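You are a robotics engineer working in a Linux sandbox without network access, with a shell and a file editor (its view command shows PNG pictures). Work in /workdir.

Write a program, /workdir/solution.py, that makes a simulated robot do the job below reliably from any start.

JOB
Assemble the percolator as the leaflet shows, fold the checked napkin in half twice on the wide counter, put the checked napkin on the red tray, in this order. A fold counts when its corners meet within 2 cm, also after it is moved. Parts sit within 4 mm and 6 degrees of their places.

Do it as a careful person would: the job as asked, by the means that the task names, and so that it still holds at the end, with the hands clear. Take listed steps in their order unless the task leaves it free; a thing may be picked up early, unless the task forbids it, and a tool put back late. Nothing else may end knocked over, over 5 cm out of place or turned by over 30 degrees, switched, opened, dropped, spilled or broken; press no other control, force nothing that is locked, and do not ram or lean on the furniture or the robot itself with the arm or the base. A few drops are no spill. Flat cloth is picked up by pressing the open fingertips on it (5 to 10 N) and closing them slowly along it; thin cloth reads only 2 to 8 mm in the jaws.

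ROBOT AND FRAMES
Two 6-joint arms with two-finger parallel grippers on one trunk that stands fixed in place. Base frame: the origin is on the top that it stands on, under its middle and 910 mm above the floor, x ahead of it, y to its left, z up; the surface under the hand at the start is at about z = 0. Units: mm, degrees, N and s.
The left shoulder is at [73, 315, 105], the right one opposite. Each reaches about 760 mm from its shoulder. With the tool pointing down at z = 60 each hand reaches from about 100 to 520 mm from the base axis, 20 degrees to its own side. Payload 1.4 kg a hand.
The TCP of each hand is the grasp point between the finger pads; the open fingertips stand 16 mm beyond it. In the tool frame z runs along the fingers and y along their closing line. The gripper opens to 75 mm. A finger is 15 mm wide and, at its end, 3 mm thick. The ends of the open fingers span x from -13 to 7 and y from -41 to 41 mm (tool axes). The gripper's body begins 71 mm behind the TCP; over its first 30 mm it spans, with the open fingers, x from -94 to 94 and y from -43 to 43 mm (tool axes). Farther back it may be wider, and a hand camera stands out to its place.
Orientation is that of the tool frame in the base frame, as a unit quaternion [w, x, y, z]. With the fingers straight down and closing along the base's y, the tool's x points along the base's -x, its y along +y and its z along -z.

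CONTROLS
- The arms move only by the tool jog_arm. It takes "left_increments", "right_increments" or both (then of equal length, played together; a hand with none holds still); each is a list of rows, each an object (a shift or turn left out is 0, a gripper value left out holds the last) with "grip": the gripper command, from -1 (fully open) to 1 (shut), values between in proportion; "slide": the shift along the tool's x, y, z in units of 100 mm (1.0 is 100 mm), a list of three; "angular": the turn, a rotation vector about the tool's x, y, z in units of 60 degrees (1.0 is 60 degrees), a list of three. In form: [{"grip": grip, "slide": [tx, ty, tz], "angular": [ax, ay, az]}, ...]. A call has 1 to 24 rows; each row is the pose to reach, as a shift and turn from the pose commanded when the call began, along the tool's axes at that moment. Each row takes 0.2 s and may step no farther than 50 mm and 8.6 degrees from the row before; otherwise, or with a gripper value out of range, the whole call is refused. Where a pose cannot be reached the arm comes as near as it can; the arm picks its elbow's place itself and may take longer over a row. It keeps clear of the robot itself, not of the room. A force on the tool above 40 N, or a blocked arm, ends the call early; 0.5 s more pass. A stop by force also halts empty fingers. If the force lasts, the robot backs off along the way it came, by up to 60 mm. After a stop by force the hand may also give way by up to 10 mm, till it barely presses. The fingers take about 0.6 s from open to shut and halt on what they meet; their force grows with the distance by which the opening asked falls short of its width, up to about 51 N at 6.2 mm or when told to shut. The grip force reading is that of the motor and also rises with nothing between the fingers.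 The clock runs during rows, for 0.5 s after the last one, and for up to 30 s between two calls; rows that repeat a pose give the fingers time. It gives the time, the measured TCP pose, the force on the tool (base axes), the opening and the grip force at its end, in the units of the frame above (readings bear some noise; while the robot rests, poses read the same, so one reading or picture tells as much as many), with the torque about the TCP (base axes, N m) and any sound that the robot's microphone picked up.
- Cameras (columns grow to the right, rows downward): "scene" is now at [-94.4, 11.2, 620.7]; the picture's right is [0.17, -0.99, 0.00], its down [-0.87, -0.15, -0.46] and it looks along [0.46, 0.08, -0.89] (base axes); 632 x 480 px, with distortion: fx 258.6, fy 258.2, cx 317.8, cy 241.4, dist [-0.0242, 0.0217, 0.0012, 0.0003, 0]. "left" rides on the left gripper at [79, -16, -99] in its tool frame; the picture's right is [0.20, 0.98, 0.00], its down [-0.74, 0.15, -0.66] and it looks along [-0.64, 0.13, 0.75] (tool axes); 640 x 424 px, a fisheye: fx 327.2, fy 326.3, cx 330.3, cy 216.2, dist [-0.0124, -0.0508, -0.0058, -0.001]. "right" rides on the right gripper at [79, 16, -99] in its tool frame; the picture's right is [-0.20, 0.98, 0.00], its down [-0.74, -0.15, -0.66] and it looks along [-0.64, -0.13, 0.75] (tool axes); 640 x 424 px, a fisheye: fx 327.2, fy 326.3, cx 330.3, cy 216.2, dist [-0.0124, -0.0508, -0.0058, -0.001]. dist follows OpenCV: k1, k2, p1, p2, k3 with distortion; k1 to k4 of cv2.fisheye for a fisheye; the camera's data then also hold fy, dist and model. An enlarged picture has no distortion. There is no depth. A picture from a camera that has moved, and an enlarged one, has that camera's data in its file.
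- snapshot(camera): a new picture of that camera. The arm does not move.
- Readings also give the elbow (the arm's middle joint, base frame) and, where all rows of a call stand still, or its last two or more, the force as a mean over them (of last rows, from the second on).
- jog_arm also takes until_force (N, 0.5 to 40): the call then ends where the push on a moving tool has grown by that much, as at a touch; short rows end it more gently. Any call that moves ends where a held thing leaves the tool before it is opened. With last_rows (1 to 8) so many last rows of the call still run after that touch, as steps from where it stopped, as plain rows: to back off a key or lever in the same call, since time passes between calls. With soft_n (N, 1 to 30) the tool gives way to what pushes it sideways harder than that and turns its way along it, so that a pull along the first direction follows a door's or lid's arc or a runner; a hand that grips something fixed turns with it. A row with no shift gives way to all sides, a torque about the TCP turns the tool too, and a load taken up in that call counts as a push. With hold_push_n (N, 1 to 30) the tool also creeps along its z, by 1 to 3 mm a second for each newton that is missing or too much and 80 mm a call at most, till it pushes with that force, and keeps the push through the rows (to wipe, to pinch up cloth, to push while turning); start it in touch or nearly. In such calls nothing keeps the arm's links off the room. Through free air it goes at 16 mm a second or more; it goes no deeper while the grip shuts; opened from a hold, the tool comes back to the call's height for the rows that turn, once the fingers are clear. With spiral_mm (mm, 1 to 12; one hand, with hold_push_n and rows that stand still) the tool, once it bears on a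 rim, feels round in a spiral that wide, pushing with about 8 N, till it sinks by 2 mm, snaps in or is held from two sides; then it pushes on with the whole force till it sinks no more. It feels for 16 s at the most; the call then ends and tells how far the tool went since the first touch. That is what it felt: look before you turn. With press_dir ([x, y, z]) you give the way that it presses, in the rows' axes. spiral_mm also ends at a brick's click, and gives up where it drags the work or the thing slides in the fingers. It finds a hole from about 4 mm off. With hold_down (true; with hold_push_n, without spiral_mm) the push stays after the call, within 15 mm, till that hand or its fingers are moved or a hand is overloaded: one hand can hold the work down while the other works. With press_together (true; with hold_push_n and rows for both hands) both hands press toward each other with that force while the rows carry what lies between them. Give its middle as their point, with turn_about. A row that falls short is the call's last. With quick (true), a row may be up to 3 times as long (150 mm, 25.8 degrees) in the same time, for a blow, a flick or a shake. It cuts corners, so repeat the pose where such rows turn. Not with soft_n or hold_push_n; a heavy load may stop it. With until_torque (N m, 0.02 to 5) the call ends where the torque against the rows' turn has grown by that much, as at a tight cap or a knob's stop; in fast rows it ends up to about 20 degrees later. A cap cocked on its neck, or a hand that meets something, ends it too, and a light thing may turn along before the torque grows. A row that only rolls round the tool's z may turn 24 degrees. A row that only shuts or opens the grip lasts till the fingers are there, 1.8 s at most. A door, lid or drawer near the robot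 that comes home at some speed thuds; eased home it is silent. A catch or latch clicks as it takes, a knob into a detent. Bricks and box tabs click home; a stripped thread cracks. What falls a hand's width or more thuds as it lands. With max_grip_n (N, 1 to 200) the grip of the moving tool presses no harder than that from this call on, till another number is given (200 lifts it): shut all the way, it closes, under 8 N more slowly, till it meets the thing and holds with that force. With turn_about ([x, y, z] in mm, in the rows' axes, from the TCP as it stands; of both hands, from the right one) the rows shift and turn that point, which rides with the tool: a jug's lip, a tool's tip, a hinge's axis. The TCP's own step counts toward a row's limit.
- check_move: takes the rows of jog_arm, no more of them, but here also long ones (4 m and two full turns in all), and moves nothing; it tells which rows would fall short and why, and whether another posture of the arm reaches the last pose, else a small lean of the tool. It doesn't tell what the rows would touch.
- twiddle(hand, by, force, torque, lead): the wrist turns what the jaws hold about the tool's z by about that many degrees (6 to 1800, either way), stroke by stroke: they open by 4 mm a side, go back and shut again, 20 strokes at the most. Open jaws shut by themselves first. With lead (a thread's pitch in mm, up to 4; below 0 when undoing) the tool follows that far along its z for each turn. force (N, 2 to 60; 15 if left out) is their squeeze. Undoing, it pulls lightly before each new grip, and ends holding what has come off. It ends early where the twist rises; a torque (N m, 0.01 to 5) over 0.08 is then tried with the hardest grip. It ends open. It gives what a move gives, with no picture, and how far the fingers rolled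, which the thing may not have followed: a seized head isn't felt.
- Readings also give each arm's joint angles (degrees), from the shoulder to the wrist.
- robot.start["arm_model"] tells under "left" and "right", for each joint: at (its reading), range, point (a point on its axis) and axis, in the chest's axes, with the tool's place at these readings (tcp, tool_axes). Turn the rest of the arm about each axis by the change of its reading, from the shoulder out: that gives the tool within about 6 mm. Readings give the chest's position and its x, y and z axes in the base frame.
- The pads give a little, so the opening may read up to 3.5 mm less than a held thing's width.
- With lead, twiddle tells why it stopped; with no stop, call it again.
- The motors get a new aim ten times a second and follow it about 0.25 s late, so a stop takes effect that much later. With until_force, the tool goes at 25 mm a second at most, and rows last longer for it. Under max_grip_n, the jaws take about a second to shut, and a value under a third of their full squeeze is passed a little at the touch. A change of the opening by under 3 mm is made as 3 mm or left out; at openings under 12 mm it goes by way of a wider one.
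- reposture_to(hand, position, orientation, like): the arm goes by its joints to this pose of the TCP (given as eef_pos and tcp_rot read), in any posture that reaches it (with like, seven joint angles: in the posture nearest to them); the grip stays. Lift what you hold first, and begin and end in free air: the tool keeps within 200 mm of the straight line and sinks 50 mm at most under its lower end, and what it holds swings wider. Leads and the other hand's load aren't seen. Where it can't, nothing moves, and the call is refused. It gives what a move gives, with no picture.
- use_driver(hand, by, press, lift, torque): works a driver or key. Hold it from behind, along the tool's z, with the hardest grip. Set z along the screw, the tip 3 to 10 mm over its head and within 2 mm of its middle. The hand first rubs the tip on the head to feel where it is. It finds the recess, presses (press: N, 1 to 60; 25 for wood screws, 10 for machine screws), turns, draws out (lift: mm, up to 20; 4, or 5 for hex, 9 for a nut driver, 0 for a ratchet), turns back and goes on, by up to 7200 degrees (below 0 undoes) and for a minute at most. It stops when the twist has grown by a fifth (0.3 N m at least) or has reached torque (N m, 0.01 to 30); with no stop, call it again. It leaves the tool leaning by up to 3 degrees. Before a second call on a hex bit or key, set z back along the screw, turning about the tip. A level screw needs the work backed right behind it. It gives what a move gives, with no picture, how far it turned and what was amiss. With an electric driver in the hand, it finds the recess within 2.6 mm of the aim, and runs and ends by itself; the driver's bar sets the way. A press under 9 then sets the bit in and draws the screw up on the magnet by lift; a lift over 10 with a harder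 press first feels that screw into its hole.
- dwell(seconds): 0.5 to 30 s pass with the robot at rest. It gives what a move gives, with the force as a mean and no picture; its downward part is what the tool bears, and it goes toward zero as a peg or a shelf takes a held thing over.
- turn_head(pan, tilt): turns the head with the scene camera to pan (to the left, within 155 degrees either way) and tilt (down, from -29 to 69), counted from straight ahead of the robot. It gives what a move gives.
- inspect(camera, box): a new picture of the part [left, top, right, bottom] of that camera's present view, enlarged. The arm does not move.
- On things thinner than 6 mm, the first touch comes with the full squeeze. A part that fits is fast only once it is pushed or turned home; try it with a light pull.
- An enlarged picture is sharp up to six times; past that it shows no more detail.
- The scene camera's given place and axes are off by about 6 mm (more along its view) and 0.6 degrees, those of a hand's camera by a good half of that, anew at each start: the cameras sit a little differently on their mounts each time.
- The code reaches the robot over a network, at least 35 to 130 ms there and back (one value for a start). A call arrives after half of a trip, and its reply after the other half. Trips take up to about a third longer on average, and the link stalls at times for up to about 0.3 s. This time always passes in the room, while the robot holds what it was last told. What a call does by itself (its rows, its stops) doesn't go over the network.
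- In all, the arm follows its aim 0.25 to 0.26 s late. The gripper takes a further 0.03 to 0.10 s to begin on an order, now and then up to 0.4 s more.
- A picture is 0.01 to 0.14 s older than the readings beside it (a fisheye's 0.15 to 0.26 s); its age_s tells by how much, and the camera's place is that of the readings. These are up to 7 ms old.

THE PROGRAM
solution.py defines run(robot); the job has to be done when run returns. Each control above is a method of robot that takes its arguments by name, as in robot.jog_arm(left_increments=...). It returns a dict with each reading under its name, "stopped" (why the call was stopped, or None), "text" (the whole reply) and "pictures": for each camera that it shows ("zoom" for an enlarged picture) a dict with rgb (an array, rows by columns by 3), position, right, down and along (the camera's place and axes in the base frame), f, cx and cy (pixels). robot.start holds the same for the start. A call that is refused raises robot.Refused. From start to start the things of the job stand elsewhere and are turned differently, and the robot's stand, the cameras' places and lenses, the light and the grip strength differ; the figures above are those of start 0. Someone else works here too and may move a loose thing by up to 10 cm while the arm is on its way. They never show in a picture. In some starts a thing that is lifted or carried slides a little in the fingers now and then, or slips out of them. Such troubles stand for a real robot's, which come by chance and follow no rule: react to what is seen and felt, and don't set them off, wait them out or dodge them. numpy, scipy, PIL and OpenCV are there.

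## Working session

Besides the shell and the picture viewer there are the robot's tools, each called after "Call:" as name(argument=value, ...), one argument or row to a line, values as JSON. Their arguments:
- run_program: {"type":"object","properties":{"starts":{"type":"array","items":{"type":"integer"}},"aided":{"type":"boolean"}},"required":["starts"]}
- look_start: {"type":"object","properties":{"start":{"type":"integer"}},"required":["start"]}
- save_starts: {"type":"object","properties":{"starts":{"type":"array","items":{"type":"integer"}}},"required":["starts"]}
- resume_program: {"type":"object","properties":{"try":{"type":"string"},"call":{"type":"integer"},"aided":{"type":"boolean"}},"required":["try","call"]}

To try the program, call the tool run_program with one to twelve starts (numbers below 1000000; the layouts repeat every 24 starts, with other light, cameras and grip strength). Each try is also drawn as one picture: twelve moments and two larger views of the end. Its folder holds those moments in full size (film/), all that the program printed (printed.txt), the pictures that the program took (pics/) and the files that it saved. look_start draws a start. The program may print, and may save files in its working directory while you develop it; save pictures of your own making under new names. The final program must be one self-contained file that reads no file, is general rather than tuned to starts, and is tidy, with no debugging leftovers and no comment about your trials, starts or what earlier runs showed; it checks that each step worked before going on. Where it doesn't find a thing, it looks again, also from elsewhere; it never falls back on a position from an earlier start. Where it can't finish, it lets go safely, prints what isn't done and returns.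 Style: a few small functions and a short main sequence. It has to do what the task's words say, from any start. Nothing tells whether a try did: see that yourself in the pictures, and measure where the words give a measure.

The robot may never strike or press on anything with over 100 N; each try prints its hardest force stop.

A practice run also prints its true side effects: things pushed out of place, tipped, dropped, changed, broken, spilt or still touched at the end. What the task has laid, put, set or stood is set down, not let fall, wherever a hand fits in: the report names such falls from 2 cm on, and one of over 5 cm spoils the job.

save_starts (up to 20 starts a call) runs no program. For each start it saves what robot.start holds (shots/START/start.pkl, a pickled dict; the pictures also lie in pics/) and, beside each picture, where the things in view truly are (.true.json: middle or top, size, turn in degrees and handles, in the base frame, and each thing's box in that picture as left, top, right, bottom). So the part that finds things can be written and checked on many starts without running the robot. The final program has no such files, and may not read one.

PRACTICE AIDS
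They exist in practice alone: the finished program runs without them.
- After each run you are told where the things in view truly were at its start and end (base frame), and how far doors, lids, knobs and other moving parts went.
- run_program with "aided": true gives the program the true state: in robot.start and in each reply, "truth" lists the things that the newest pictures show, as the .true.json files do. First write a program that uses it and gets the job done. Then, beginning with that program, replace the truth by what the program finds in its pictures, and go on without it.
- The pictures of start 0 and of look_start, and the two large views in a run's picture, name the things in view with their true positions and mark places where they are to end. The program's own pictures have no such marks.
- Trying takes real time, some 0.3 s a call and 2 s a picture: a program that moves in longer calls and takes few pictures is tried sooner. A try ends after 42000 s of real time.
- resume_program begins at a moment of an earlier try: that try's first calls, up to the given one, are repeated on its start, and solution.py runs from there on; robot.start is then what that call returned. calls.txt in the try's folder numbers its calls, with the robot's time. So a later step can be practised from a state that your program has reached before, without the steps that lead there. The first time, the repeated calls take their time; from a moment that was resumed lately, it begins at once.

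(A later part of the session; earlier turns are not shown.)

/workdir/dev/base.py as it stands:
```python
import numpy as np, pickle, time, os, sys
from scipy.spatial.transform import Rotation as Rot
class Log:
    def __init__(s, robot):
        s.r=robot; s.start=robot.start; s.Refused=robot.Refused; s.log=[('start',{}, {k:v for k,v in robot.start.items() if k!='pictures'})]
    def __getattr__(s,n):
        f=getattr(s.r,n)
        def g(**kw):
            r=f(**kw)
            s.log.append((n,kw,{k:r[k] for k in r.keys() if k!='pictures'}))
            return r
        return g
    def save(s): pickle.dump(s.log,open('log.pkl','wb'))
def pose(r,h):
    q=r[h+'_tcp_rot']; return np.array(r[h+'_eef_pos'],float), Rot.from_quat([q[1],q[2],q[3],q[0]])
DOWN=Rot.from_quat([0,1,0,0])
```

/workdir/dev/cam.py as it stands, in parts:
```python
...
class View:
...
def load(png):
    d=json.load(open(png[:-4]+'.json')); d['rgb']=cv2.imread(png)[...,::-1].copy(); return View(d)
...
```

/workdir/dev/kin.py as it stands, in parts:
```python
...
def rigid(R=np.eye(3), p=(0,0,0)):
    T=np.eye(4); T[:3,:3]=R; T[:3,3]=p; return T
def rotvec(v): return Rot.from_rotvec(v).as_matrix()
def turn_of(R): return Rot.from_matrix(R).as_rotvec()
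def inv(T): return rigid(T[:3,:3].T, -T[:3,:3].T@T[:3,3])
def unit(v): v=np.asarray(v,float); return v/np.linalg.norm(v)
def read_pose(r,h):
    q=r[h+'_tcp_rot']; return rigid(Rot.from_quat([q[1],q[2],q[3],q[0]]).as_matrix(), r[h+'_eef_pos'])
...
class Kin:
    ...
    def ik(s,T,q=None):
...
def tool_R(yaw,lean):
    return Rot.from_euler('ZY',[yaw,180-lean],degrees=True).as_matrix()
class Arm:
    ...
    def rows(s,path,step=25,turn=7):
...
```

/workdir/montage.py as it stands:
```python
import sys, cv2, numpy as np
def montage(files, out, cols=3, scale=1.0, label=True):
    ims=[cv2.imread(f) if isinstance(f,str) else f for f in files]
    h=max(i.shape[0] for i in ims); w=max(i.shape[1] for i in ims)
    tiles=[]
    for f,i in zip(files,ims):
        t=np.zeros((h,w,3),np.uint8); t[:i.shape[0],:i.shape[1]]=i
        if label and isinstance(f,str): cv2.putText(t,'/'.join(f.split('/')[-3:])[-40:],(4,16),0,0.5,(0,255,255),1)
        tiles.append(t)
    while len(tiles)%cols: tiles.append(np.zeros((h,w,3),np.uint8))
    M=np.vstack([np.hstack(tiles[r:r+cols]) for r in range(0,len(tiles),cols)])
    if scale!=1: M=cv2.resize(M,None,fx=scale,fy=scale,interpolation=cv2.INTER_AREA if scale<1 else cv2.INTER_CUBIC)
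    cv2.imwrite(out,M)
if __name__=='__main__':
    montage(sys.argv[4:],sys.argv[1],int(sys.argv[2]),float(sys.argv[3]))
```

View /workdir/pics/m.png

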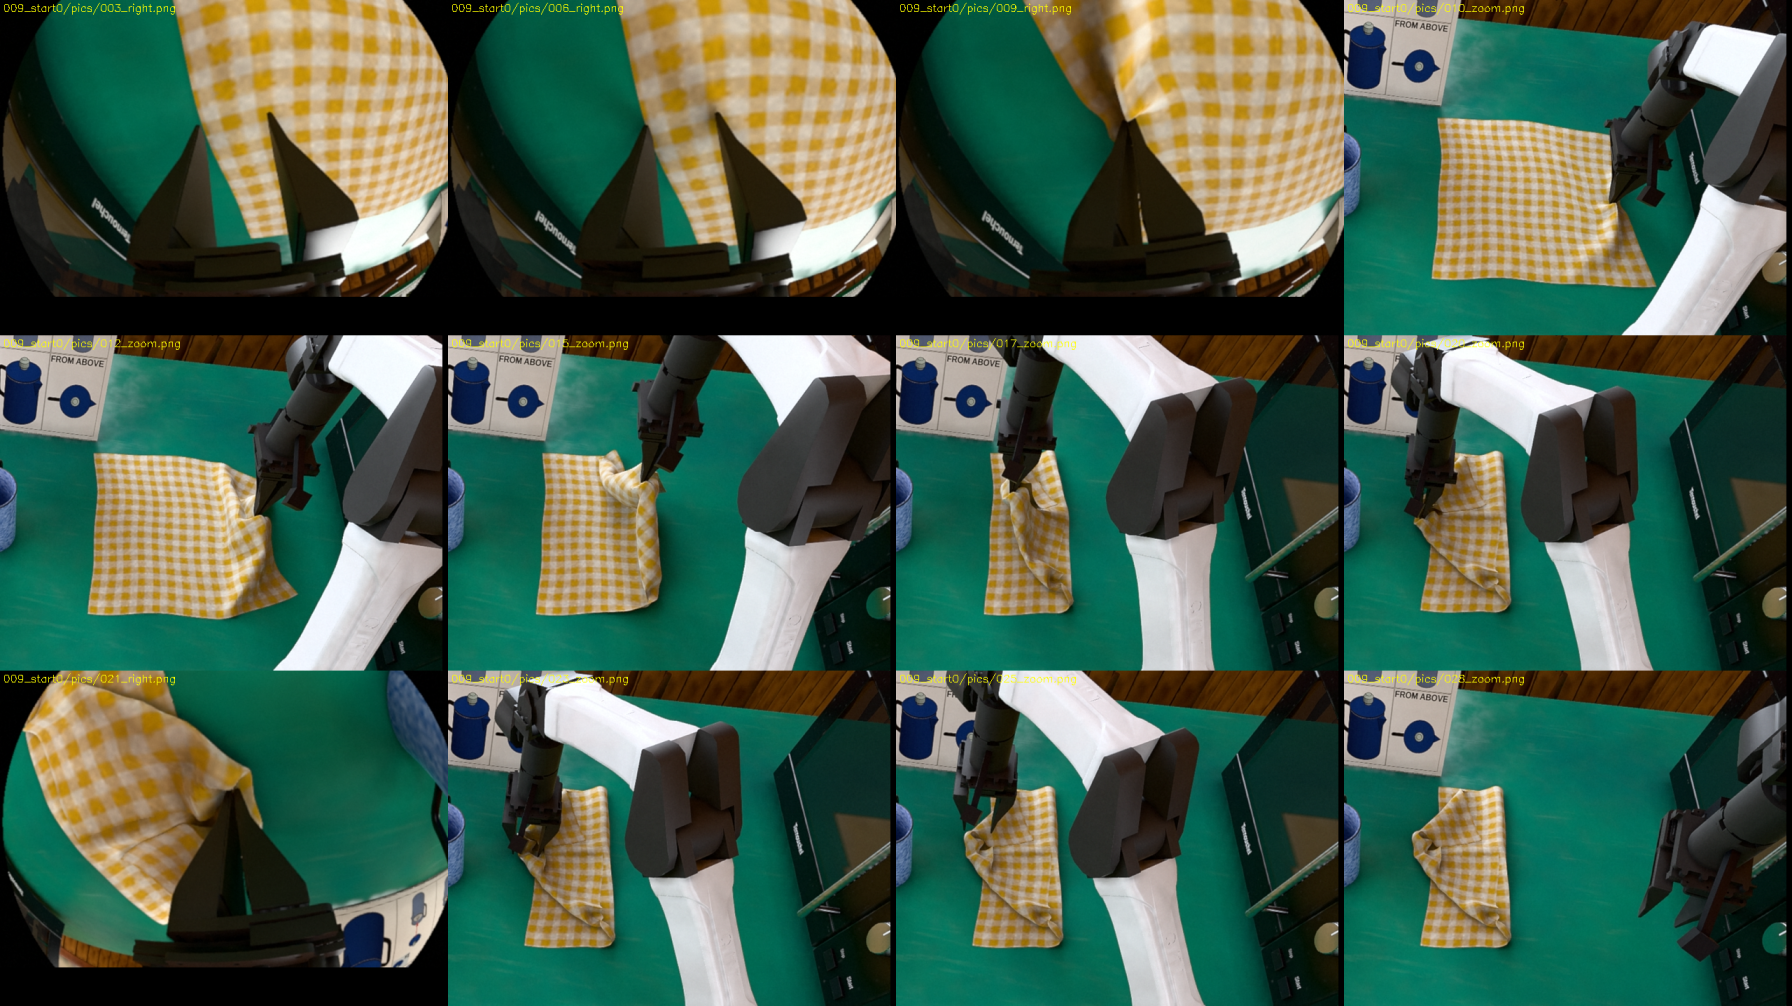

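```bash
cd /workdir
cat > dev/rig.py <<'E'
from kin import *
from cam import View
import os,builtins
def say(*a):
    with open('out.txt','a') as f: print(*a,file=f)
def variant(): return int(os.getcwd().split('start')[-1].split('_')[0])//24
def blend(A,B,t):
    return rigid(A[:3,:3]@rotvec(turn_of(A[:3,:3].T@B[:3,:3])*t),A[:3,3]+(B[:3,3]-A[:3,3])*t)
def gcmd(w): return float(1-2*w/75)
class Rig:
    def __init__(s,robot):
        s.robot=robot; s.r=robot.start; s.k={h:Kin(robot.start,h) for h in ('left','right')} if 'arm_model' in robot.start else None
    def T(s,h): return read_pose(s.r,h)
    def az(s,h,p): b=(60,300 if h=='left' else -300); return np.degrees(np.arctan2(p[1]-b[1],p[0]-b[0]))
    def at(s,h,p,lean,roll=0):
        a=s.az(h,p); return rigid(Rot.from_euler('ZYZ',[a,180-lean,-roll],degrees=True).as_matrix(),p)
    def pose(s,h,p,yaw,lean0=0,margin=2):
        """tool yaw given, least radial lean that reaches"""
        a=s.az(h,p); roll=(yaw-a+180)%360-180
        for lean in range(lean0,70,2):
            T=s.at(h,p,lean,roll)
            if s.k[h].ik(T)[1]>margin: return T
        say('unreachable',h,p,yaw); return s.at(h,p,30,roll)
    def go(s,paths,step=25,turn=7,grip=None,**kw):
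        paths={h:(p if isinstance(p,list) else [p]) for h,p in paths.items()}
        A={h:s.T(h) for h in paths}; B=dict(A); rows=[]
        for i in range(len(next(iter(paths.values())))):
            n=1
            for h in paths:
                D=inv(A[h])@paths[h][i]; n=max(n,int(np.ceil(np.linalg.norm(D[:3,3])/step)),int(np.ceil(np.degrees(np.linalg.norm(turn_of(D[:3,:3])))/turn)))
            rows+=[{h:blend(A[h],paths[h][i],(j+1)/n) for h in paths} for j in range(n)]
            A={h:paths[h][i] for h in paths}
        for i in range(0,len(rows),24):
            a={h+'_increments':[] for h in paths}
            for row in rows[i:i+24]:
                for h in paths:
                    E=inv(B[h])@row[h]; d={'slide':(E[:3,3]/100).tolist(),'angular':(np.degrees(turn_of(E[:3,:3]))/60).tolist()}
                    if grip is not None: d['grip']=gcmd(grip)
                    a[h+'_increments'].append(d)
            B=row; s.r=s.robot.jog_arm(**a,**kw)
            if s.r['stopped'] or 'reach' in s.r['text']:
                say('STOP',s.r['stopped'],[l for l in s.r['text'].split('\n') if 'reach' in l])
                if s.r['stopped']: break
        return s.r
    def jaws(s,hands,widths,**kw):
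        s.r=s.robot.jog_arm(**{h+'_increments':[{'grip':gcmd(w)} for w in widths] for h in hands},**kw); return s.r
    def lift(s,hands,dz,**kw):
        P={}
        for h in hands:
            T=s.T(h); p=T[:3,3]+[0,0,dz]; y=T[:3,1]; P[h]=s.pose(h,p,np.degrees(np.arctan2(y[1],y[0]))-90)
        return s.go(P,**kw)
def nap(r):
    t=[t for t in r.get('truth',[]) if t['name']=='checked napkin']
    return np.array(t[0]['own_corners']) if t else None
def deg(v): return np.degrees(np.arctan2(v[1],v[0]))
def dirv(a): return np.array([np.cos(np.radians(a)),np.sin(np.radians(a)),0])
E
cat > solution.py <<'E'
import sys; sys.path.insert(0,'/workdir/dev')
from base import Log
from rig import *
H=('left','right')
def run(robot):
    robot=Log(robot); G=Rig(robot); C=nap(robot.start); V=variant()
    def shot(tag):
        r=robot.inspect(camera='scene',box=[300,90,560,288]); c=nap(r); say(tag,c.astype(int).tolist(),[np.round(G.T(h)[:3,3]).astype(int).tolist() for h in H],[G.r[h+'_width'] for h in H]); return c
    u=unit(C[3]-C[0]+C[2]-C[1]); v=np.array([-u[1],u[0],0]); a=deg(u)
    w,inx,iny,ang0,ang1=[(30,12,14,0,0),(30,10,10,45,-20),(30,14,12,90,90),(20,8,10,0,0)][V]
    side={'left':1,'right':-1}; src={'left':0,'right':1}; dst={'left':3,'right':2}
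    G.lift(['left'],80); G.go({'left':G.at('left',[230,40,210],15)})
    P={h:C[src[h]]+u*inx-v*side[h]*iny for h in H}
    def yaw(h,ang): return a-90+(-ang if h=='left' else ang)+(180 if h=='left' and ang>=90 else 0)
    for z in (90,28):
        G.go({h:G.pose(h,np.r_[P[h][:2],z],yaw(h,ang0)) for h in H},grip=w)
    G.go({h:G.pose(h,np.r_[P[h][:2],26],yaw(h,ang0)) for h in H})
    G.jaws(H,[w]*8,hold_push_n=7)
    for h in H: robot.snapshot(camera=h)
    G.jaws(H,list(np.linspace(w,0,10))+[0,0],hold_push_n=7)
    C1=shot('pinched'); S={h:G.T(h)[:3,3] for h in H}
    def arc(h,t):
        e=C1[dst[h]]-u*inx-v*side[h]*iny; p=S[h]+(e-S[h])*(1-np.cos(t))/2; p[2]=S[h][2]+130*np.sin(t)+6*t/np.pi
        return G.pose(h,p,yaw(h,ang0+(ang1-ang0)*t/np.pi))
    for k in range(2):
        G.go({h:[arc(h,t) for t in np.linspace(k,k+1,9)[1:]*np.pi/2] for h in H},step=18); shot('arc')
    G.jaws(H,[30]*4); shot('open')
    G.lift(H,70)
    for h in H: robot.snapshot(camera=h)
    G.go({h:G.at(h,[300,side[h]*300,200],20) for h in H}); shot('end')
    robot.save()
E
cat > show.sh <<'E'
#!/bin/bash
# show.sh cols scale pattern : montage over all dirs of last run
cd /workdir; n=$(ls -d runs/* | tail -1 | sed 's/runs\///;s/_.*//'); f=""
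for d in $(ls -dtr runs/${n}_*); do echo "== $d"; cat $d/out.txt 2>/dev/null | cut -c1-240; f="$f $(ls $d/pics/*.png | tail -n +4 | grep -E "${3:-.}")"; done
python3 montage.py pics/m.png $1 $2 $f
E
chmod +x show.sh
```

```text
(no output)
```

Call:
run_program(
  starts=[1,25,49],
  aided=true,
)

```text
start 1: the program ran to its end; ended at 37 s after 21 calls; force stops 0; side effects: none; picture: runs/010_start1/film.png
truly, at the start (base frame, mm): percolator middle [271.0, 50.0, 58.0], turned -2.0 degrees; pump stem middle [380.0, 369.0, 56.0], turned 3.0 degrees; coil spring middle [319.0, 310.0, 12.0], turned 3.0 degrees; coffee strainer middle [254.0, 368.0, 22.0], turned 3.0 degrees; spreader disc middle [261.0, 237.0, 10.0], turned 3.0 degrees; percolator lid middle [385.0, 251.0, 24.0], turned 3.0 degrees; checked napkin middle [390.0, -229.0, 0.0], its own corners [[187.0, -82.0, 1.0], [245.0, -421.0, 1.0], [583.0, -370.0, 1.0], [525.0, -31.0, 1.0]], 100% lying open; wide counter top [400.0, 20.0, 0.0], turned -90.0 degrees; red tray top [324.0, 306.0, 4.0], turned 3.0 degrees; red tray middle [324.0, 306.0, 6.0], turned 3.0 degrees; microwave door middle [481.0, -543.0, 144.0], turned to 0.0 degrees (shut 0.0, open 100.0); microwave time dial middle [236.0, -518.0, 149.0], turned to 0.0 degrees (shut 0.0, open 330.0); microwave stop button middle [258.0, -527.0, 47.0], slid to -0.0 (shut 0.0, open 2.0); microwave start button middle [214.0, -527.0, 47.0], slid to -0.0 (shut 0.0, open 2.0); percolator leaflet middle [699.0, 154.0, 133.0], turned -96.0 degrees; splint basket middle [630.0, 630.0, 43.0], turned -180.0 degrees
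truly, at the end (base frame, mm): percolator middle [271.0, 50.0, 58.0], turned -2.0 degrees; pump stem middle [380.0, 369.0, 56.0], turned 3.0 degrees; coil spring middle [319.0, 310.0, 12.0], turned 3.0 degrees; coffee strainer middle [254.0, 368.0, 22.0], turned 3.0 degrees; spreader disc middle [261.0, 237.0, 10.0], turned 3.0 degrees; percolator lid middle [385.0, 251.0, 24.0], turned 3.0 degrees; checked napkin middle [378.0, -221.0, 1.0], its own corners [[185.0, -81.0, 1.0], [232.0, -408.0, 1.0], [571.0, -361.0, 1.0], [506.0, -23.0, 1.0]], 100% lying open; wide counter top [400.0, 20.0, 0.0], turned -90.0 degrees; red tray top [324.0, 306.0, 4.0], turned 3.0 degrees; red tray middle [324.0, 306.0, 6.0], turned 3.0 degrees; microwave time dial middle [236.0, -518.0, 149.0], turned to 0.0 degrees (shut 0.0, open 330.0); microwave stop button middle [258.0, -527.0, 47.0], slid to -0.0 (shut 0.0, open 2.0); microwave start button middle [214.0, -527.0, 47.0], slid to -0.0 (shut 0.0, open 2.0); microwave door middle [481.0, -543.0, 144.0], turned to -0.0 degrees (shut 0.0, open 100.0); toaster cancel button middle [-10.0, -545.0, 38.0], slid to -0.0 (shut 0.0, open 2.0); percolator leaflet middle [699.0, 154.0, 133.0], turned -96.0 degrees
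truly, parts that move: microwave door turns from 0 (shut) to 100 (open) degrees: 0 at the start, 0 to 0 on the way, -0 at the end; microwave time dial turns from 0 (shut) to 330 (open) degrees: 0 at the start, 0 to 0 on the way, 0 at the end; microwave stop button slides from 0 (shut) to 2 (open) mm: -0 at the start, -0 to -0 on the way, -0 at the end; microwave start button slides from 0 (shut) to 2 (open) mm: -0 at the start, -0 to -0 on the way, -0 at the end; microwave turntable turns from 0 (shut) to 90 (open) degrees: 0 at the start, 0 to 0 on the way, 0 at the end; toaster cancel button slides from 0 (shut) to 2 (open) mm: -0 at the start, -0 to -0 on the way, -0 at the end; toaster browning dial turns from 0 (shut) to 250 (open) degrees: 100 at the start, 100 to 100 on the way, 100 at the end

start 25: the program ran to its end; ended at 35 s after 21 calls; force stops 0; side effects: none; picture: runs/010_start25/film.png
truly, at the start (base frame, mm): percolator middle [271.0, 50.0, 58.0], turned -2.0 degrees; pump stem middle [380.0, 369.0, 56.0], turned 3.0 degrees; coil spring middle [319.0, 310.0, 12.0], turned 3.0 degrees; coffee strainer middle [254.0, 368.0, 22.0], turned 3.0 degrees; spreader disc middle [261.0, 237.0, 10.0], turned 3.0 degrees; percolator lid middle [385.0, 251.0, 24.0], turned 3.0 degrees; checked napkin middle [390.0, -229.0, 0.0], its own corners [[187.0, -82.0, 1.0], [245.0, -421.0, 1.0], [583.0, -370.0, 1.0], [525.0, -31.0, 1.0]], 100% lying open; wide counter top [400.0, 20.0, 0.0], turned -90.0 degrees; red tray top [324.0, 306.0, 4.0], turned 3.0 degrees; red tray middle [324.0, 306.0, 6.0], turned 3.0 degrees; microwave door middle [481.0, -543.0, 144.0], turned to 0.0 degrees (shut 0.0, open 100.0); microwave time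 dial middle [236.0, -518.0, 149.0], turned to 0.0 degrees (shut 0.0, open 330.0); microwave stop button middle [258.0, -527.0, 47.0], slid to -0.0 (shut 0.0, open 2.0); microwave start button middle [214.0, -527.0, 47.0], slid to -0.0 (shut 0.0, open 2.0); percolator leaflet middle [699.0, 154.0, 133.0], turned -96.0 degrees; splint basket middle [630.0, 630.0, 43.0], turned -180.0 degrees
truly, at the end (base frame, mm): percolator middle [271.0, 50.0, 58.0], turned -2.0 degrees; pump stem middle [380.0, 369.0, 56.0], turned 3.0 degrees; coil spring middle [319.0, 310.0, 12.0], turned 3.0 degrees; coffee strainer middle [254.0, 368.0, 22.0], turned 3.0 degrees; spreader disc middle [261.0, 237.0, 10.0], turned 3.0 degrees; percolator lid middle [385.0, 251.0, 24.0], turned 3.0 degrees; checked napkin middle [432.0, -179.0, 5.0], its own corners [[502.0, -53.0, 29.0], [255.0, -233.0, 1.0], [554.0, -368.0, 1.0], [522.0, -28.0, 1.0]], 63% lying open; wide counter top [400.0, 20.0, 0.0], turned -90.0 degrees; red tray top [324.0, 306.0, 4.0], turned 3.0 degrees; red tray middle [324.0, 306.0, 6.0], turned 3.0 degrees; microwave time dial middle [236.0, -518.0, 149.0], turned to 0.0 degrees (shut 0.0, open 330.0); microwave stop button middle [258.0, -527.0, 47.0], slid to -0.0 (shut 0.0, open 2.0); microwave start button middle [214.0, -527.0, 47.0], slid to -0.0 (shut 0.0, open 2.0); microwave door middle [481.0, -543.0, 144.0], turned to -0.0 degrees (shut 0.0, open 100.0); toaster cancel button middle [-10.0, -545.0, 38.0], slid to -0.0 (shut 0.0, open 2.0); percolator leaflet middle [699.0, 154.0, 133.0], turned -96.0 degrees
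truly, parts that move: microwave door turns from 0 (shut) to 100 (open) degrees: 0 at the start, 0 to 0 on the way, -0 at the end; microwave time dial turns from 0 (shut) to 330 (open) degrees: 0 at the start, 0 to 0 on the way, 0 at the end; microwave stop button slides from 0 (shut) to 2 (open) mm: -0 at the start, -0 to -0 on the way, -0 at the end; microwave start button slides from 0 (shut) to 2 (open) mm: -0 at the start, -0 to -0 on the way, -0 at the end; microwave turntable turns from 0 (shut) to 90 (open) degrees: 0 at the start, 0 to 0 on the way, 0 at the end; toaster cancel button slides from 0 (shut) to 2 (open) mm: -0 at the start, -0 to -0 on the way, -0 at the end; toaster browning dial turns from 0 (shut) to 250 (open) degrees: 100 at the start, 100 to 100 on the way, 100 at the end

start 49: the program ran to its end; ended at 30 s after 21 calls; force stops 0; side effects: none; picture: runs/010_start49/film.png
truly, at the start (base frame, mm): percolator middle [271.0, 50.0, 58.0], turned -2.0 degrees; pump stem middle [380.0, 369.0, 56.0], turned 3.0 degrees; coil spring middle [319.0, 310.0, 12.0], turned 3.0 degrees; coffee strainer middle [254.0, 368.0, 22.0], turned 3.0 degrees; spreader disc middle [261.0, 237.0, 10.0], turned 3.0 degrees; percolator lid middle [385.0, 251.0, 24.0], turned 3.0 degrees; checked napkin middle [390.0, -229.0, 0.0], its own corners [[187.0, -82.0, 1.0], [245.0, -421.0, 1.0], [583.0, -370.0, 1.0], [525.0, -31.0, 1.0]], 100% lying open; wide counter top [400.0, 20.0, 0.0], turned -90.0 degrees; red tray top [324.0, 306.0, 4.0], turned 3.0 degrees; red tray middle [324.0, 306.0, 6.0], turned 3.0 degrees; microwave door middle [481.0, -543.0, 144.0], turned to 0.0 degrees (shut 0.0, open 100.0); microwave time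 dial middle [236.0, -518.0, 149.0], turned to 0.0 degrees (shut 0.0, open 330.0); microwave stop button middle [258.0, -527.0, 47.0], slid to -0.0 (shut 0.0, open 2.0); microwave start button middle [214.0, -527.0, 47.0], slid to -0.0 (shut 0.0, open 2.0); percolator leaflet middle [699.0, 154.0, 133.0], turned -96.0 degrees; splint basket middle [630.0, 630.0, 43.0], turned -180.0 degrees
truly, at the end (base frame, mm): percolator middle [271.0, 50.0, 58.0], turned -2.0 degrees; pump stem middle [380.0, 369.0, 56.0], turned 3.0 degrees; coil spring middle [319.0, 310.0, 12.0], turned 3.0 degrees; coffee strainer middle [254.0, 368.0, 22.0], turned 3.0 degrees; spreader disc middle [261.0, 237.0, 10.0], turned 3.0 degrees; percolator lid middle [385.0, 251.0, 24.0], turned 3.0 degrees; checked napkin middle [372.0, -219.0, 1.0], its own corners [[175.0, -95.0, 3.0], [242.0, -415.0, 1.0], [574.0, -346.0, 1.0], [485.0, -14.0, 1.0]], 100% lying open; wide counter top [400.0, 20.0, 0.0], turned -90.0 degrees; red tray top [324.0, 306.0, 4.0], turned 3.0 degrees; red tray middle [324.0, 306.0, 6.0], turned 3.0 degrees; microwave time dial middle [236.0, -518.0, 149.0], turned to 0.0 degrees (shut 0.0, open 330.0); microwave stop button middle [258.0, -527.0, 47.0], slid to -0.0 (shut 0.0, open 2.0); microwave start button middle [214.0, -527.0, 47.0], slid to -0.0 (shut 0.0, open 2.0); microwave door middle [481.0, -543.0, 144.0], turned to 0.0 degrees (shut 0.0, open 100.0); percolator leaflet middle [699.0, 154.0, 133.0], turned -96.0 degrees
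truly, parts that move: microwave door turns from 0 (shut) to 100 (open) degrees: 0 at the start, 0 to 0 on the way, 0 at the end; microwave time dial turns from 0 (shut) to 330 (open) degrees: 0 at the start, 0 to 0 on the way, 0 at the end; microwave stop button slides from 0 (shut) to 2 (open) mm: -0 at the start, -0 to -0 on the way, -0 at the end; microwave start button slides from 0 (shut) to 2 (open) mm: -0 at the start, -0 to -0 on the way, -0 at the end; microwave turntable turns from 0 (shut) to 90 (open) degrees: 0 at the start, 0 to 0 on the way, 0 at the end
```

```bash
cd /workdir; ./show.sh 9 0.33
```

```text
== runs/010_start49
pinched [[190, -101, 1], [242, -414, 1], [574, -346, 1], [485, -14, 1]] [[202, -102, 22], [256, -410, 19]] [9.0, 10.1]
arc [[175, -95, 3], [242, -415, 1], [574, -346, 1], [485, -14, 1]] [[337, -65, 155], [407, -374, 152]] [9.0, 10.1]
arc [[175, -95, 3], [242, -415, 1], [574, -346, 1], [485, -14, 1]] [[470, -30, 28], [559, -337, 27]] [9.0, 10.1]
open [[175, -95, 3], [242, -415, 1], [574, -346, 1], [485, -14, 1]] [[470, -29, 22], [559, -337, 24]] [29.9, 30.2]
end [[175, -95, 3], [242, -415, 1], [574, -346, 1], [485, -14, 1]] [[303, 300, 200], [301, -302, 200]] [29.9, 30.2]
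== runs/010_start1
STOP stopped in row 3 (right hand): the arm was blocked (forearm on something outside); the commanded pose is now the measured one []
STOP stopped in row 3 (right hand): the arm was blocked (forearm on something outside); the commanded pose is now the measured one []
pinched [[197, -85, 4], [232, -408, 1], [571, -361, 1], [506, -24, 1]] [[204, -94, 22], [268, -412, 83]] [9.4, 10.1]
arc [[185, -81, 1], [232, -408, 1], [571, -361, 1], [506, -23, 1]] [[350, -67, 154], [411, -383, 214]] [9.4, 10.1]
arc [[185, -81, 1], [232, -408, 1], [571, -361, 1], [506, -23, 1]] [[496, -42, 29], [562, -349, 94]] [9.4, 10.1]
open [[185, -81, 1], [232, -408, 1], [571, -361, 1], [506, -23, 1]] [[495, -40, 23], [564, -350, 92]] [30.4, 30.0]
end [[185, -81, 1], [232, -408, 1], [571, -361, 1], [506, -23, 1]] [[299, 300, 199], [303, -302, 202]] [30.4, 30.0]
== runs/010_start25
STOP stopped in row 3 (right hand): the arm was blocked; the commanded pose is now the measured one []
pinched [[205, -95, 3], [256, -404, 0], [578, -363, 1], [515, -25, 1]] [[204, -97, 18], [255, -408, 16]] [1.6, 0.0]
arc [[351, -66, 110], [228, -332, 1], [560, -367, 1], [525, -25, 1]] [[353, -65, 125], [410, -384, 138]] [1.4, 0.0]
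arc [[507, -39, 7], [259, -233, 13], [554, -368, 1], [529, -26, 1]] [[508, -37, 23], [566, -355, 22]] [1.2, 0.0]
open [[496, -46, 11], [255, -233, 1], [554, -368, 1], [521, -33, 1]] [[508, -38, 23], [566, -355, 22]] [30.2, 30.0]
end [[502, -53, 29], [255, -233, 1], [554, -368, 1], [522, -28, 1]] [[301, 300, 200], [300, -302, 202]] [30.4, 30.0]
```

View /workdir/pics/m.png

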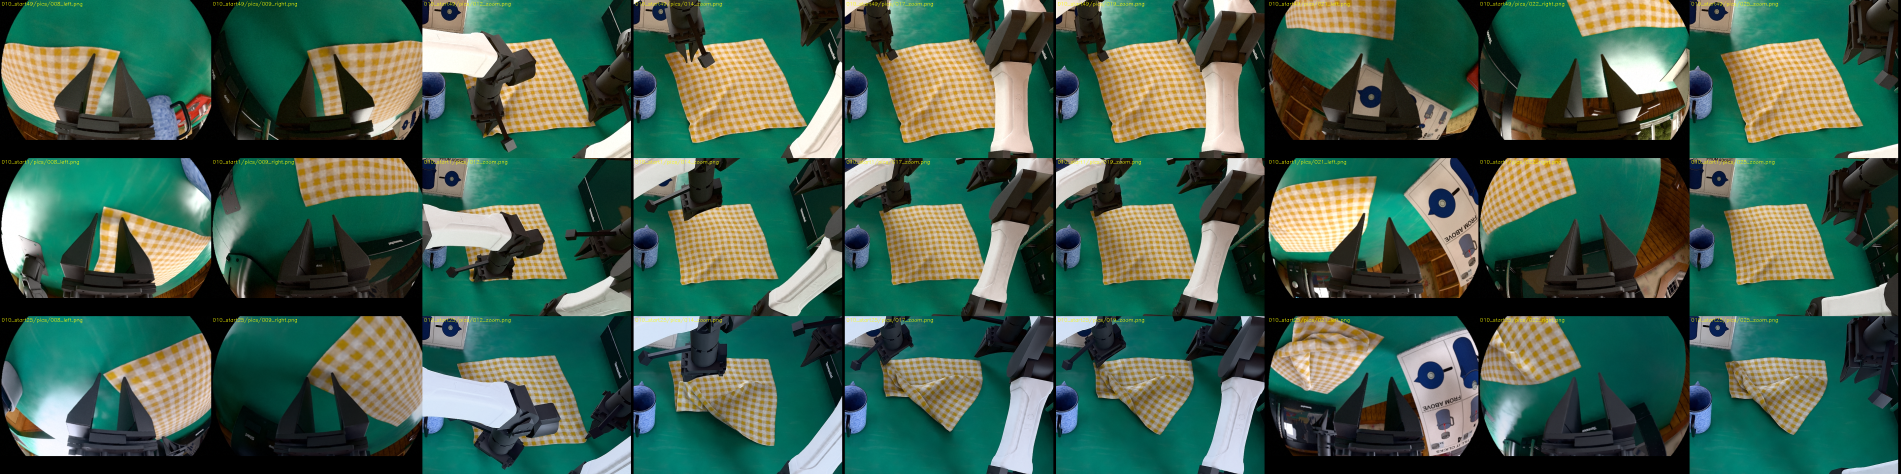

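```bash
cd /workdir; cat > dev/calls.py <<'E'
import pickle,sys
L=pickle.load(open(sys.argv[1]+'/log.pkl','rb')); a,b=(int(sys.argv[2]),int(sys.argv[3])) if len(sys.argv)>2 else (1,999)
std=('t:','left_','right_','chest','head','left joints','right joints')
for i,(n,kw,r) in enumerate(L):
    if i<a or i>b or 't' not in r: continue
    hs=[h for h in ('left','right') if h+'_increments' in kw] or ['left','right']
    print(i,n[:3],r['t'],{k:(len(v) if 'incr' in k else v) for k,v in kw.items()},*[(h[0],r[h+'_eef_pos'],r[h+'_width'],r[h+'_gripper_force'],r[h+'_force']) for h in hs],[l for l in r['text'].split('\n') if not l.startswith(std)])
E
for s in 49 1 25; do python3 dev/calls.py runs/010_start$s 3 10; done
```

```text
3 jog 7.1 {'left_increments': 10, 'right_increments': 10} ('l', [203.9, -90.5, 92.3], 30.2, 0.1, [-2.3, 5.9, -2.7]) ('r', [257.5, -407.5, 90.6], 30.2, 0.0, [0.5, 0.7, 1.5]) []
4 jog 8.3 {'left_increments': 3, 'right_increments': 3} ('l', [203.3, -93.4, 29.1], 30.2, 0.1, [1.8, -3.1, 1.2]) ('r', [257.4, -408.1, 29.9], 30.2, 0.0, [1.7, -0.2, 2.2]) []
5 jog 9.2 {'left_increments': 1, 'right_increments': 1} ('l', [202.7, -92.0, 25.5], 30.2, 0.1, [2.5, -3.8, -0.6]) ('r', [255.4, -407.0, 24.9], 30.2, 0.0, [-1.6, 1.9, -0.5]) []
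6 jog 11.3 {'left_increments': 8, 'right_increments': 8, 'hold_push_n': 7} ('l', [202.5, -93.1, 19.7], 30.2, 0.2, [0.9, -1.1, 6.6]) ('r', [257.0, -407.2, 17.4], 30.2, 0.1, [0.2, 0.1, 5.7]) []
9 jog 14.1 {'left_increments': 12, 'right_increments': 12, 'hold_push_n': 7} ('l', [201.9, -102.4, 22.0], 9.0, 0.0, [-0.6, -0.8, 0.2]) ('r', [255.9, -409.6, 18.7], 10.1, 0.1, [-0.5, -1.2, -0.5]) ['stopped in row 7 (left hand): the held thing left the tool; the commanded pose is now the measured one']
3 jog 7.5 {'left_increments': 12, 'right_increments': 12} ('l', [201.9, -94.0, 91.1], 30.4, 0.1, [-1.8, 4.7, -1.0]) ('r', [257.0, -406.6, 93.5], 30.4, 0.1, [1.2, -0.3, 0.6]) ['the right forearm leant on something, up to 4 N']
4 jog 8.7 {'left_increments': 3, 'right_increments': 3} ('l', [201.3, -92.6, 54.4], 30.4, 0.1, [-0.9, 3.4, -1.7]) ('r', [262.4, -409.1, 87.7], 30.4, 0.1, [-1.1, 1.5, -0.7]) ['the right forearm leant on something, up to 34 N', 'stops so far: 1', 'stopped in row 3 (right hand): the arm was blocked (forearm on something outside); the commanded pose is now the measured one']
5 jog 9.9 {'left_increments': 3, 'right_increments': 3} ('l', [201.8, -93.8, 42.1], 30.4, 0.1, [0.2, -1.0, -0.7]) ('r', [262.7, -408.0, 87.1], 30.4, 0.1, [-0.2, -0.3, 0.8]) ['the right forearm leant on something, up to 38 N', 'hardest press of base, trunk or arm so far: 37 N', 'stops so far: 2', 'stopped in row 3 (right hand): the arm was blocked (forearm on something outside); the commanded pose is now the measured one']
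6 jog 12.1 {'left_increments': 8, 'right_increments': 8, 'hold_push_n': 7} ('l', [201.6, -94.6, 21.0], 30.4, 0.0, [-0.8, 3.0, -0.8]) ('r', [265.4, -410.2, 85.3], 29.6, 0.1, [-4.9, 3.0, 6.5]) ['the right forearm leant on something, up to 14 N', 'hardest press of base, trunk or arm so far: 37 N', 'stops so far: 2']
9 jog 19.5 {'left_increments': 12, 'right_increments': 12, 'hold_push_n': 7} ('l', [204.0, -93.5, 21.9], 9.4, 0.0, [0.9, -1.7, -0.9]) ('r', [268.5, -412.3, 83.2], 10.1, 0.0, [-0.3, 0.2, -0.4]) ['the right forearm leant on something, up to 17 N', 'hardest press of base, trunk or arm so far: 37 N', 'stops so far: 2', 'stopped in row 7 (left hand): the held thing left the tool; the commanded pose is now the measured one']
3 jog 7.5 {'left_increments': 11, 'right_increments': 11} ('l', [197.6, -89.3, 89.0], 30.4, 0.1, [1.0, -4.6, 0.6]) ('r', [252.7, -409.4, 90.3], 30.2, 0.1, [1.3, 0.8, 1.6]) []
4 jog 8.5 {'left_increments': 3, 'right_increments': 3} ('l', [196.7, -88.4, 73.4], 30.4, 0.0, [-0.1, 0.8, 0.5]) ('r', [254.5, -410.6, 79.2], 30.2, 0.0, [0.1, 0.8, 0.6]) ['the right forearm leant on something, up to 11 N', 'stops so far: 1', 'stopped in row 3 (right hand): the arm was blocked; the commanded pose is now the measured one']
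5 jog 9.8 {'left_increments': 3, 'right_increments': 3} ('l', [198.5, -91.4, 30.7], 30.4, 0.1, [1.1, -3.9, 1.8]) ('r', [255.1, -408.7, 26.6], 30.2, 0.1, [-0.4, 0.8, 1.2]) ['the right forearm leant on something, up to 7 N', 'stops so far: 1']
6 jog 12.0 {'left_increments': 8, 'right_increments': 8, 'hold_push_n': 7} ('l', [197.8, -91.9, 18.7], 30.2, 0.1, [-1.0, -1.8, 6.9]) ('r', [254.6, -408.8, 16.4], 30.2, 0.1, [0.5, 0.7, 6.6]) ['stops so far: 1']
9 jog 17.3 {'left_increments': 12, 'right_increments': 12, 'hold_push_n': 7} ('l', [203.8, -97.3, 17.8], 1.6, 51.4, [-0.8, 0.2, 8.2]) ('r', [254.8, -408.4, 16.0], 0.0, 39.8, [1.1, -0.1, 9.1]) ['the right forearm leant on something, up to 6 N', 'stops so far: 1']
```

View /workdir/runs/010_start1/film.png

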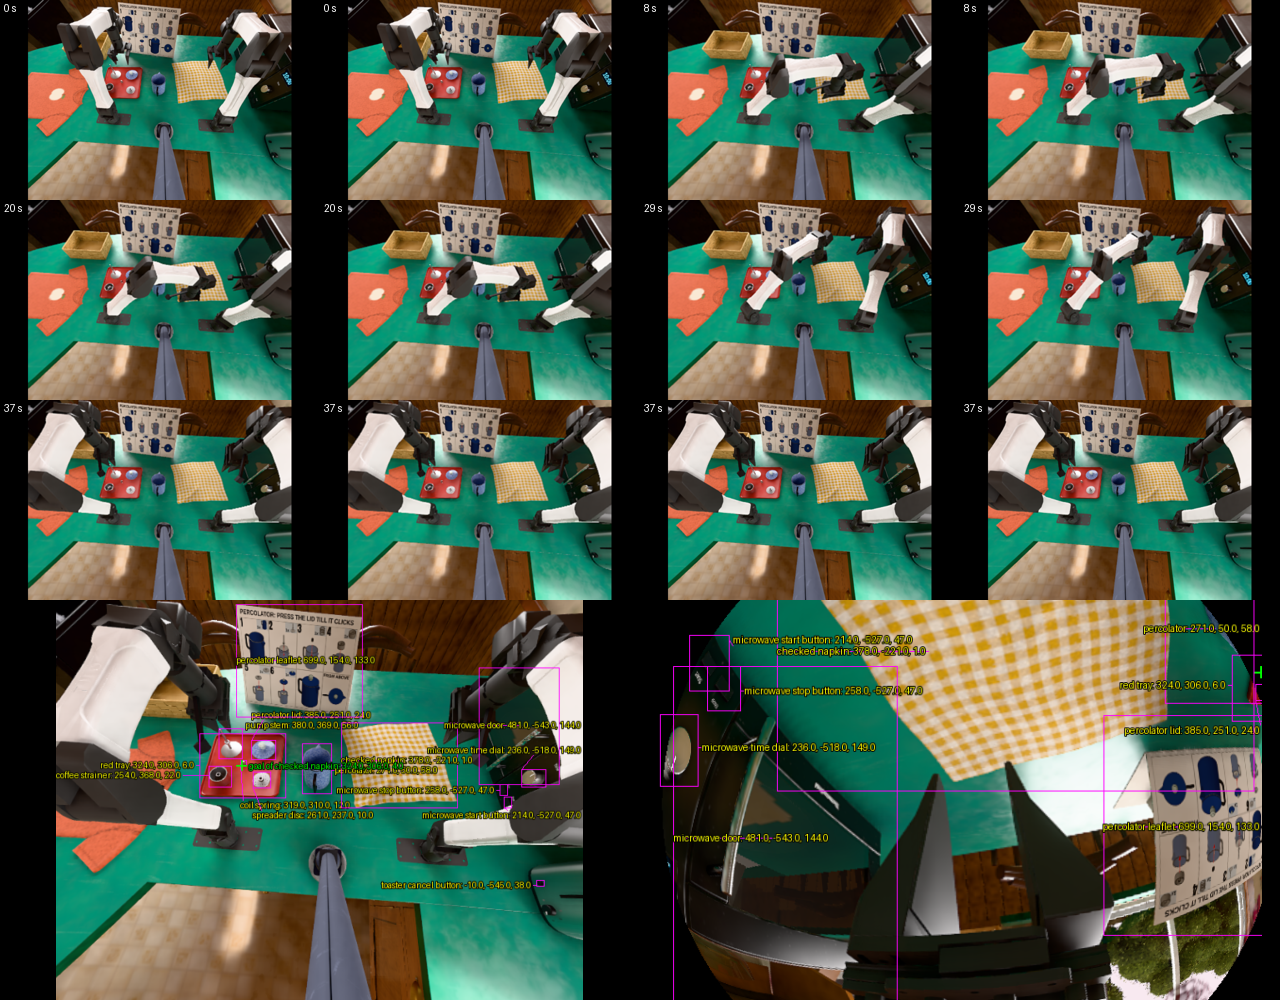

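```bash
cd /workdir
cat >> dev/rig.py <<'E'
def hand(p,yaw,pitch): return rigid(tool_R(yaw,pitch),p)
def reach(G,h,p,yaw,pitch,margin=3):
    a=dirv(G.az(h,p)+90)
    for lean in range(0,70,2):
        T=rigid(rotvec(-a*np.radians(lean))@tool_R(yaw,pitch),p)
        if G.k[h].ik(T)[1]>margin: return T
    say('unreachable',h,p,yaw,pitch); return hand(p,yaw,pitch)
def pinch(G,H,w,force=7):
    G.jaws(H,[w]*8,hold_push_n=force)
    G.jaws(H,[x for x in np.arange(w-5,14,-5)]+[0,0,0],hold_push_n=force)
    say('pinch',[(G.r[h+'_width'],G.r[h+'_gripper_force']) for h in H],G.r['stopped'])
E
cat > solution.py <<'E'
import sys; sys.path.insert(0,'/workdir/dev')
from base import Log
from rig import *
H=('left','right')
def run(robot):
    robot=Log(robot); G=Rig(robot); C=nap(robot.start); V=variant()
    sv=View(robot.start['pictures']['scene']); cc=sv.px([330,-210,0]); s=sv.f[0]/270
    def shot(tag):
        r=robot.inspect(camera='scene',box=[int(cc[0]-125*s),int(cc[1]-105*s),int(cc[0]+125*s),int(cc[1]+85*s)]); c=nap(r); say(tag,c.astype(int).tolist(),[np.round(G.T(h)[:3,3]).astype(int).tolist() for h in H],[G.r[h+'_width'] for h in H]); return c
    u=unit(C[3]-C[0]+C[2]-C[1]); v=np.array([-u[1],u[0],0]); a=deg(u)
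    w,inx,iny,Y0,Y1=[(30,12,14,(-90,-90),(-90,-90)),(35,14,14,(-135,-45),(-70,-90)),(30,14,14,(0,0),(0,0)),(45,22,16,(-90,-90),(-90,-90))][V]
    side={'left':1,'right':-1}; src={'left':0,'right':1}; dst={'left':3,'right':2}; idx={'left':0,'right':1}
    pit={'left':10,'right':25}
    G.lift(['left'],80); G.go({'left':G.at('left',[270,330,210],15)}); G.go({'left':G.at('left',[230,40,210],15)})
    P={h:C[src[h]]+u*inx-v*side[h]*iny for h in H}
    for z in (90,28,26):
        G.go({h:reach(G,h,np.r_[P[h][:2],z],a+Y0[idx[h]],pit[h]) for h in H},grip=w)
    for h in H: robot.snapshot(camera=h)
    pinch(G,H,w)
    C1=shot('pinched'); S={h:G.T(h)[:3,3] for h in H}
    def pose(h,p,t): return reach(G,h,p,a+Y0[idx[h]]+(Y1[idx[h]]-Y0[idx[h]])*t,pit[h])
    top={h:np.r_[(P[h]-u*25)[:2],S[h][2]+165] for h in H}
    G.go({h:[pose(h,S[h]+(top[h]-S[h])*t,t/2) for t in np.linspace(0,1,5)[1:]] for h in H},step=15)
    C1=shot('top')
    def arc(h,t):
        e=C1[dst[h]]-u*inx-v*side[h]*iny; p=top[h]+(e-top[h])*(np.sin(t)+2*t/np.pi)/2; p[2]=S[h][2]+6+159*(np.cos(t)+1-2*t/np.pi)/2
        return pose(h,p,0.5+t/np.pi)
    G.go({h:[arc(h,t) for t in np.linspace(0,1,9)[1:]*np.pi/2] for h in H},step=15); shot('arc')
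    G.jaws(H,[30]*4); shot('open')
    G.go({h:pose(h,G.T(h)[:3,3]+[0,0,70],1) for h in H})
    for h in H: robot.snapshot(camera=h)
    G.go({h:G.at(h,G.T(h)[:3,3]*[1,1,0]+[0,0,220],30) for h in H})
    G.go({'left':G.at('left',[300,300,220],20),'right':G.at('right',[480,-330,260],45)}); shot('end')
    robot.save()
E
```

```text
(no output)
```

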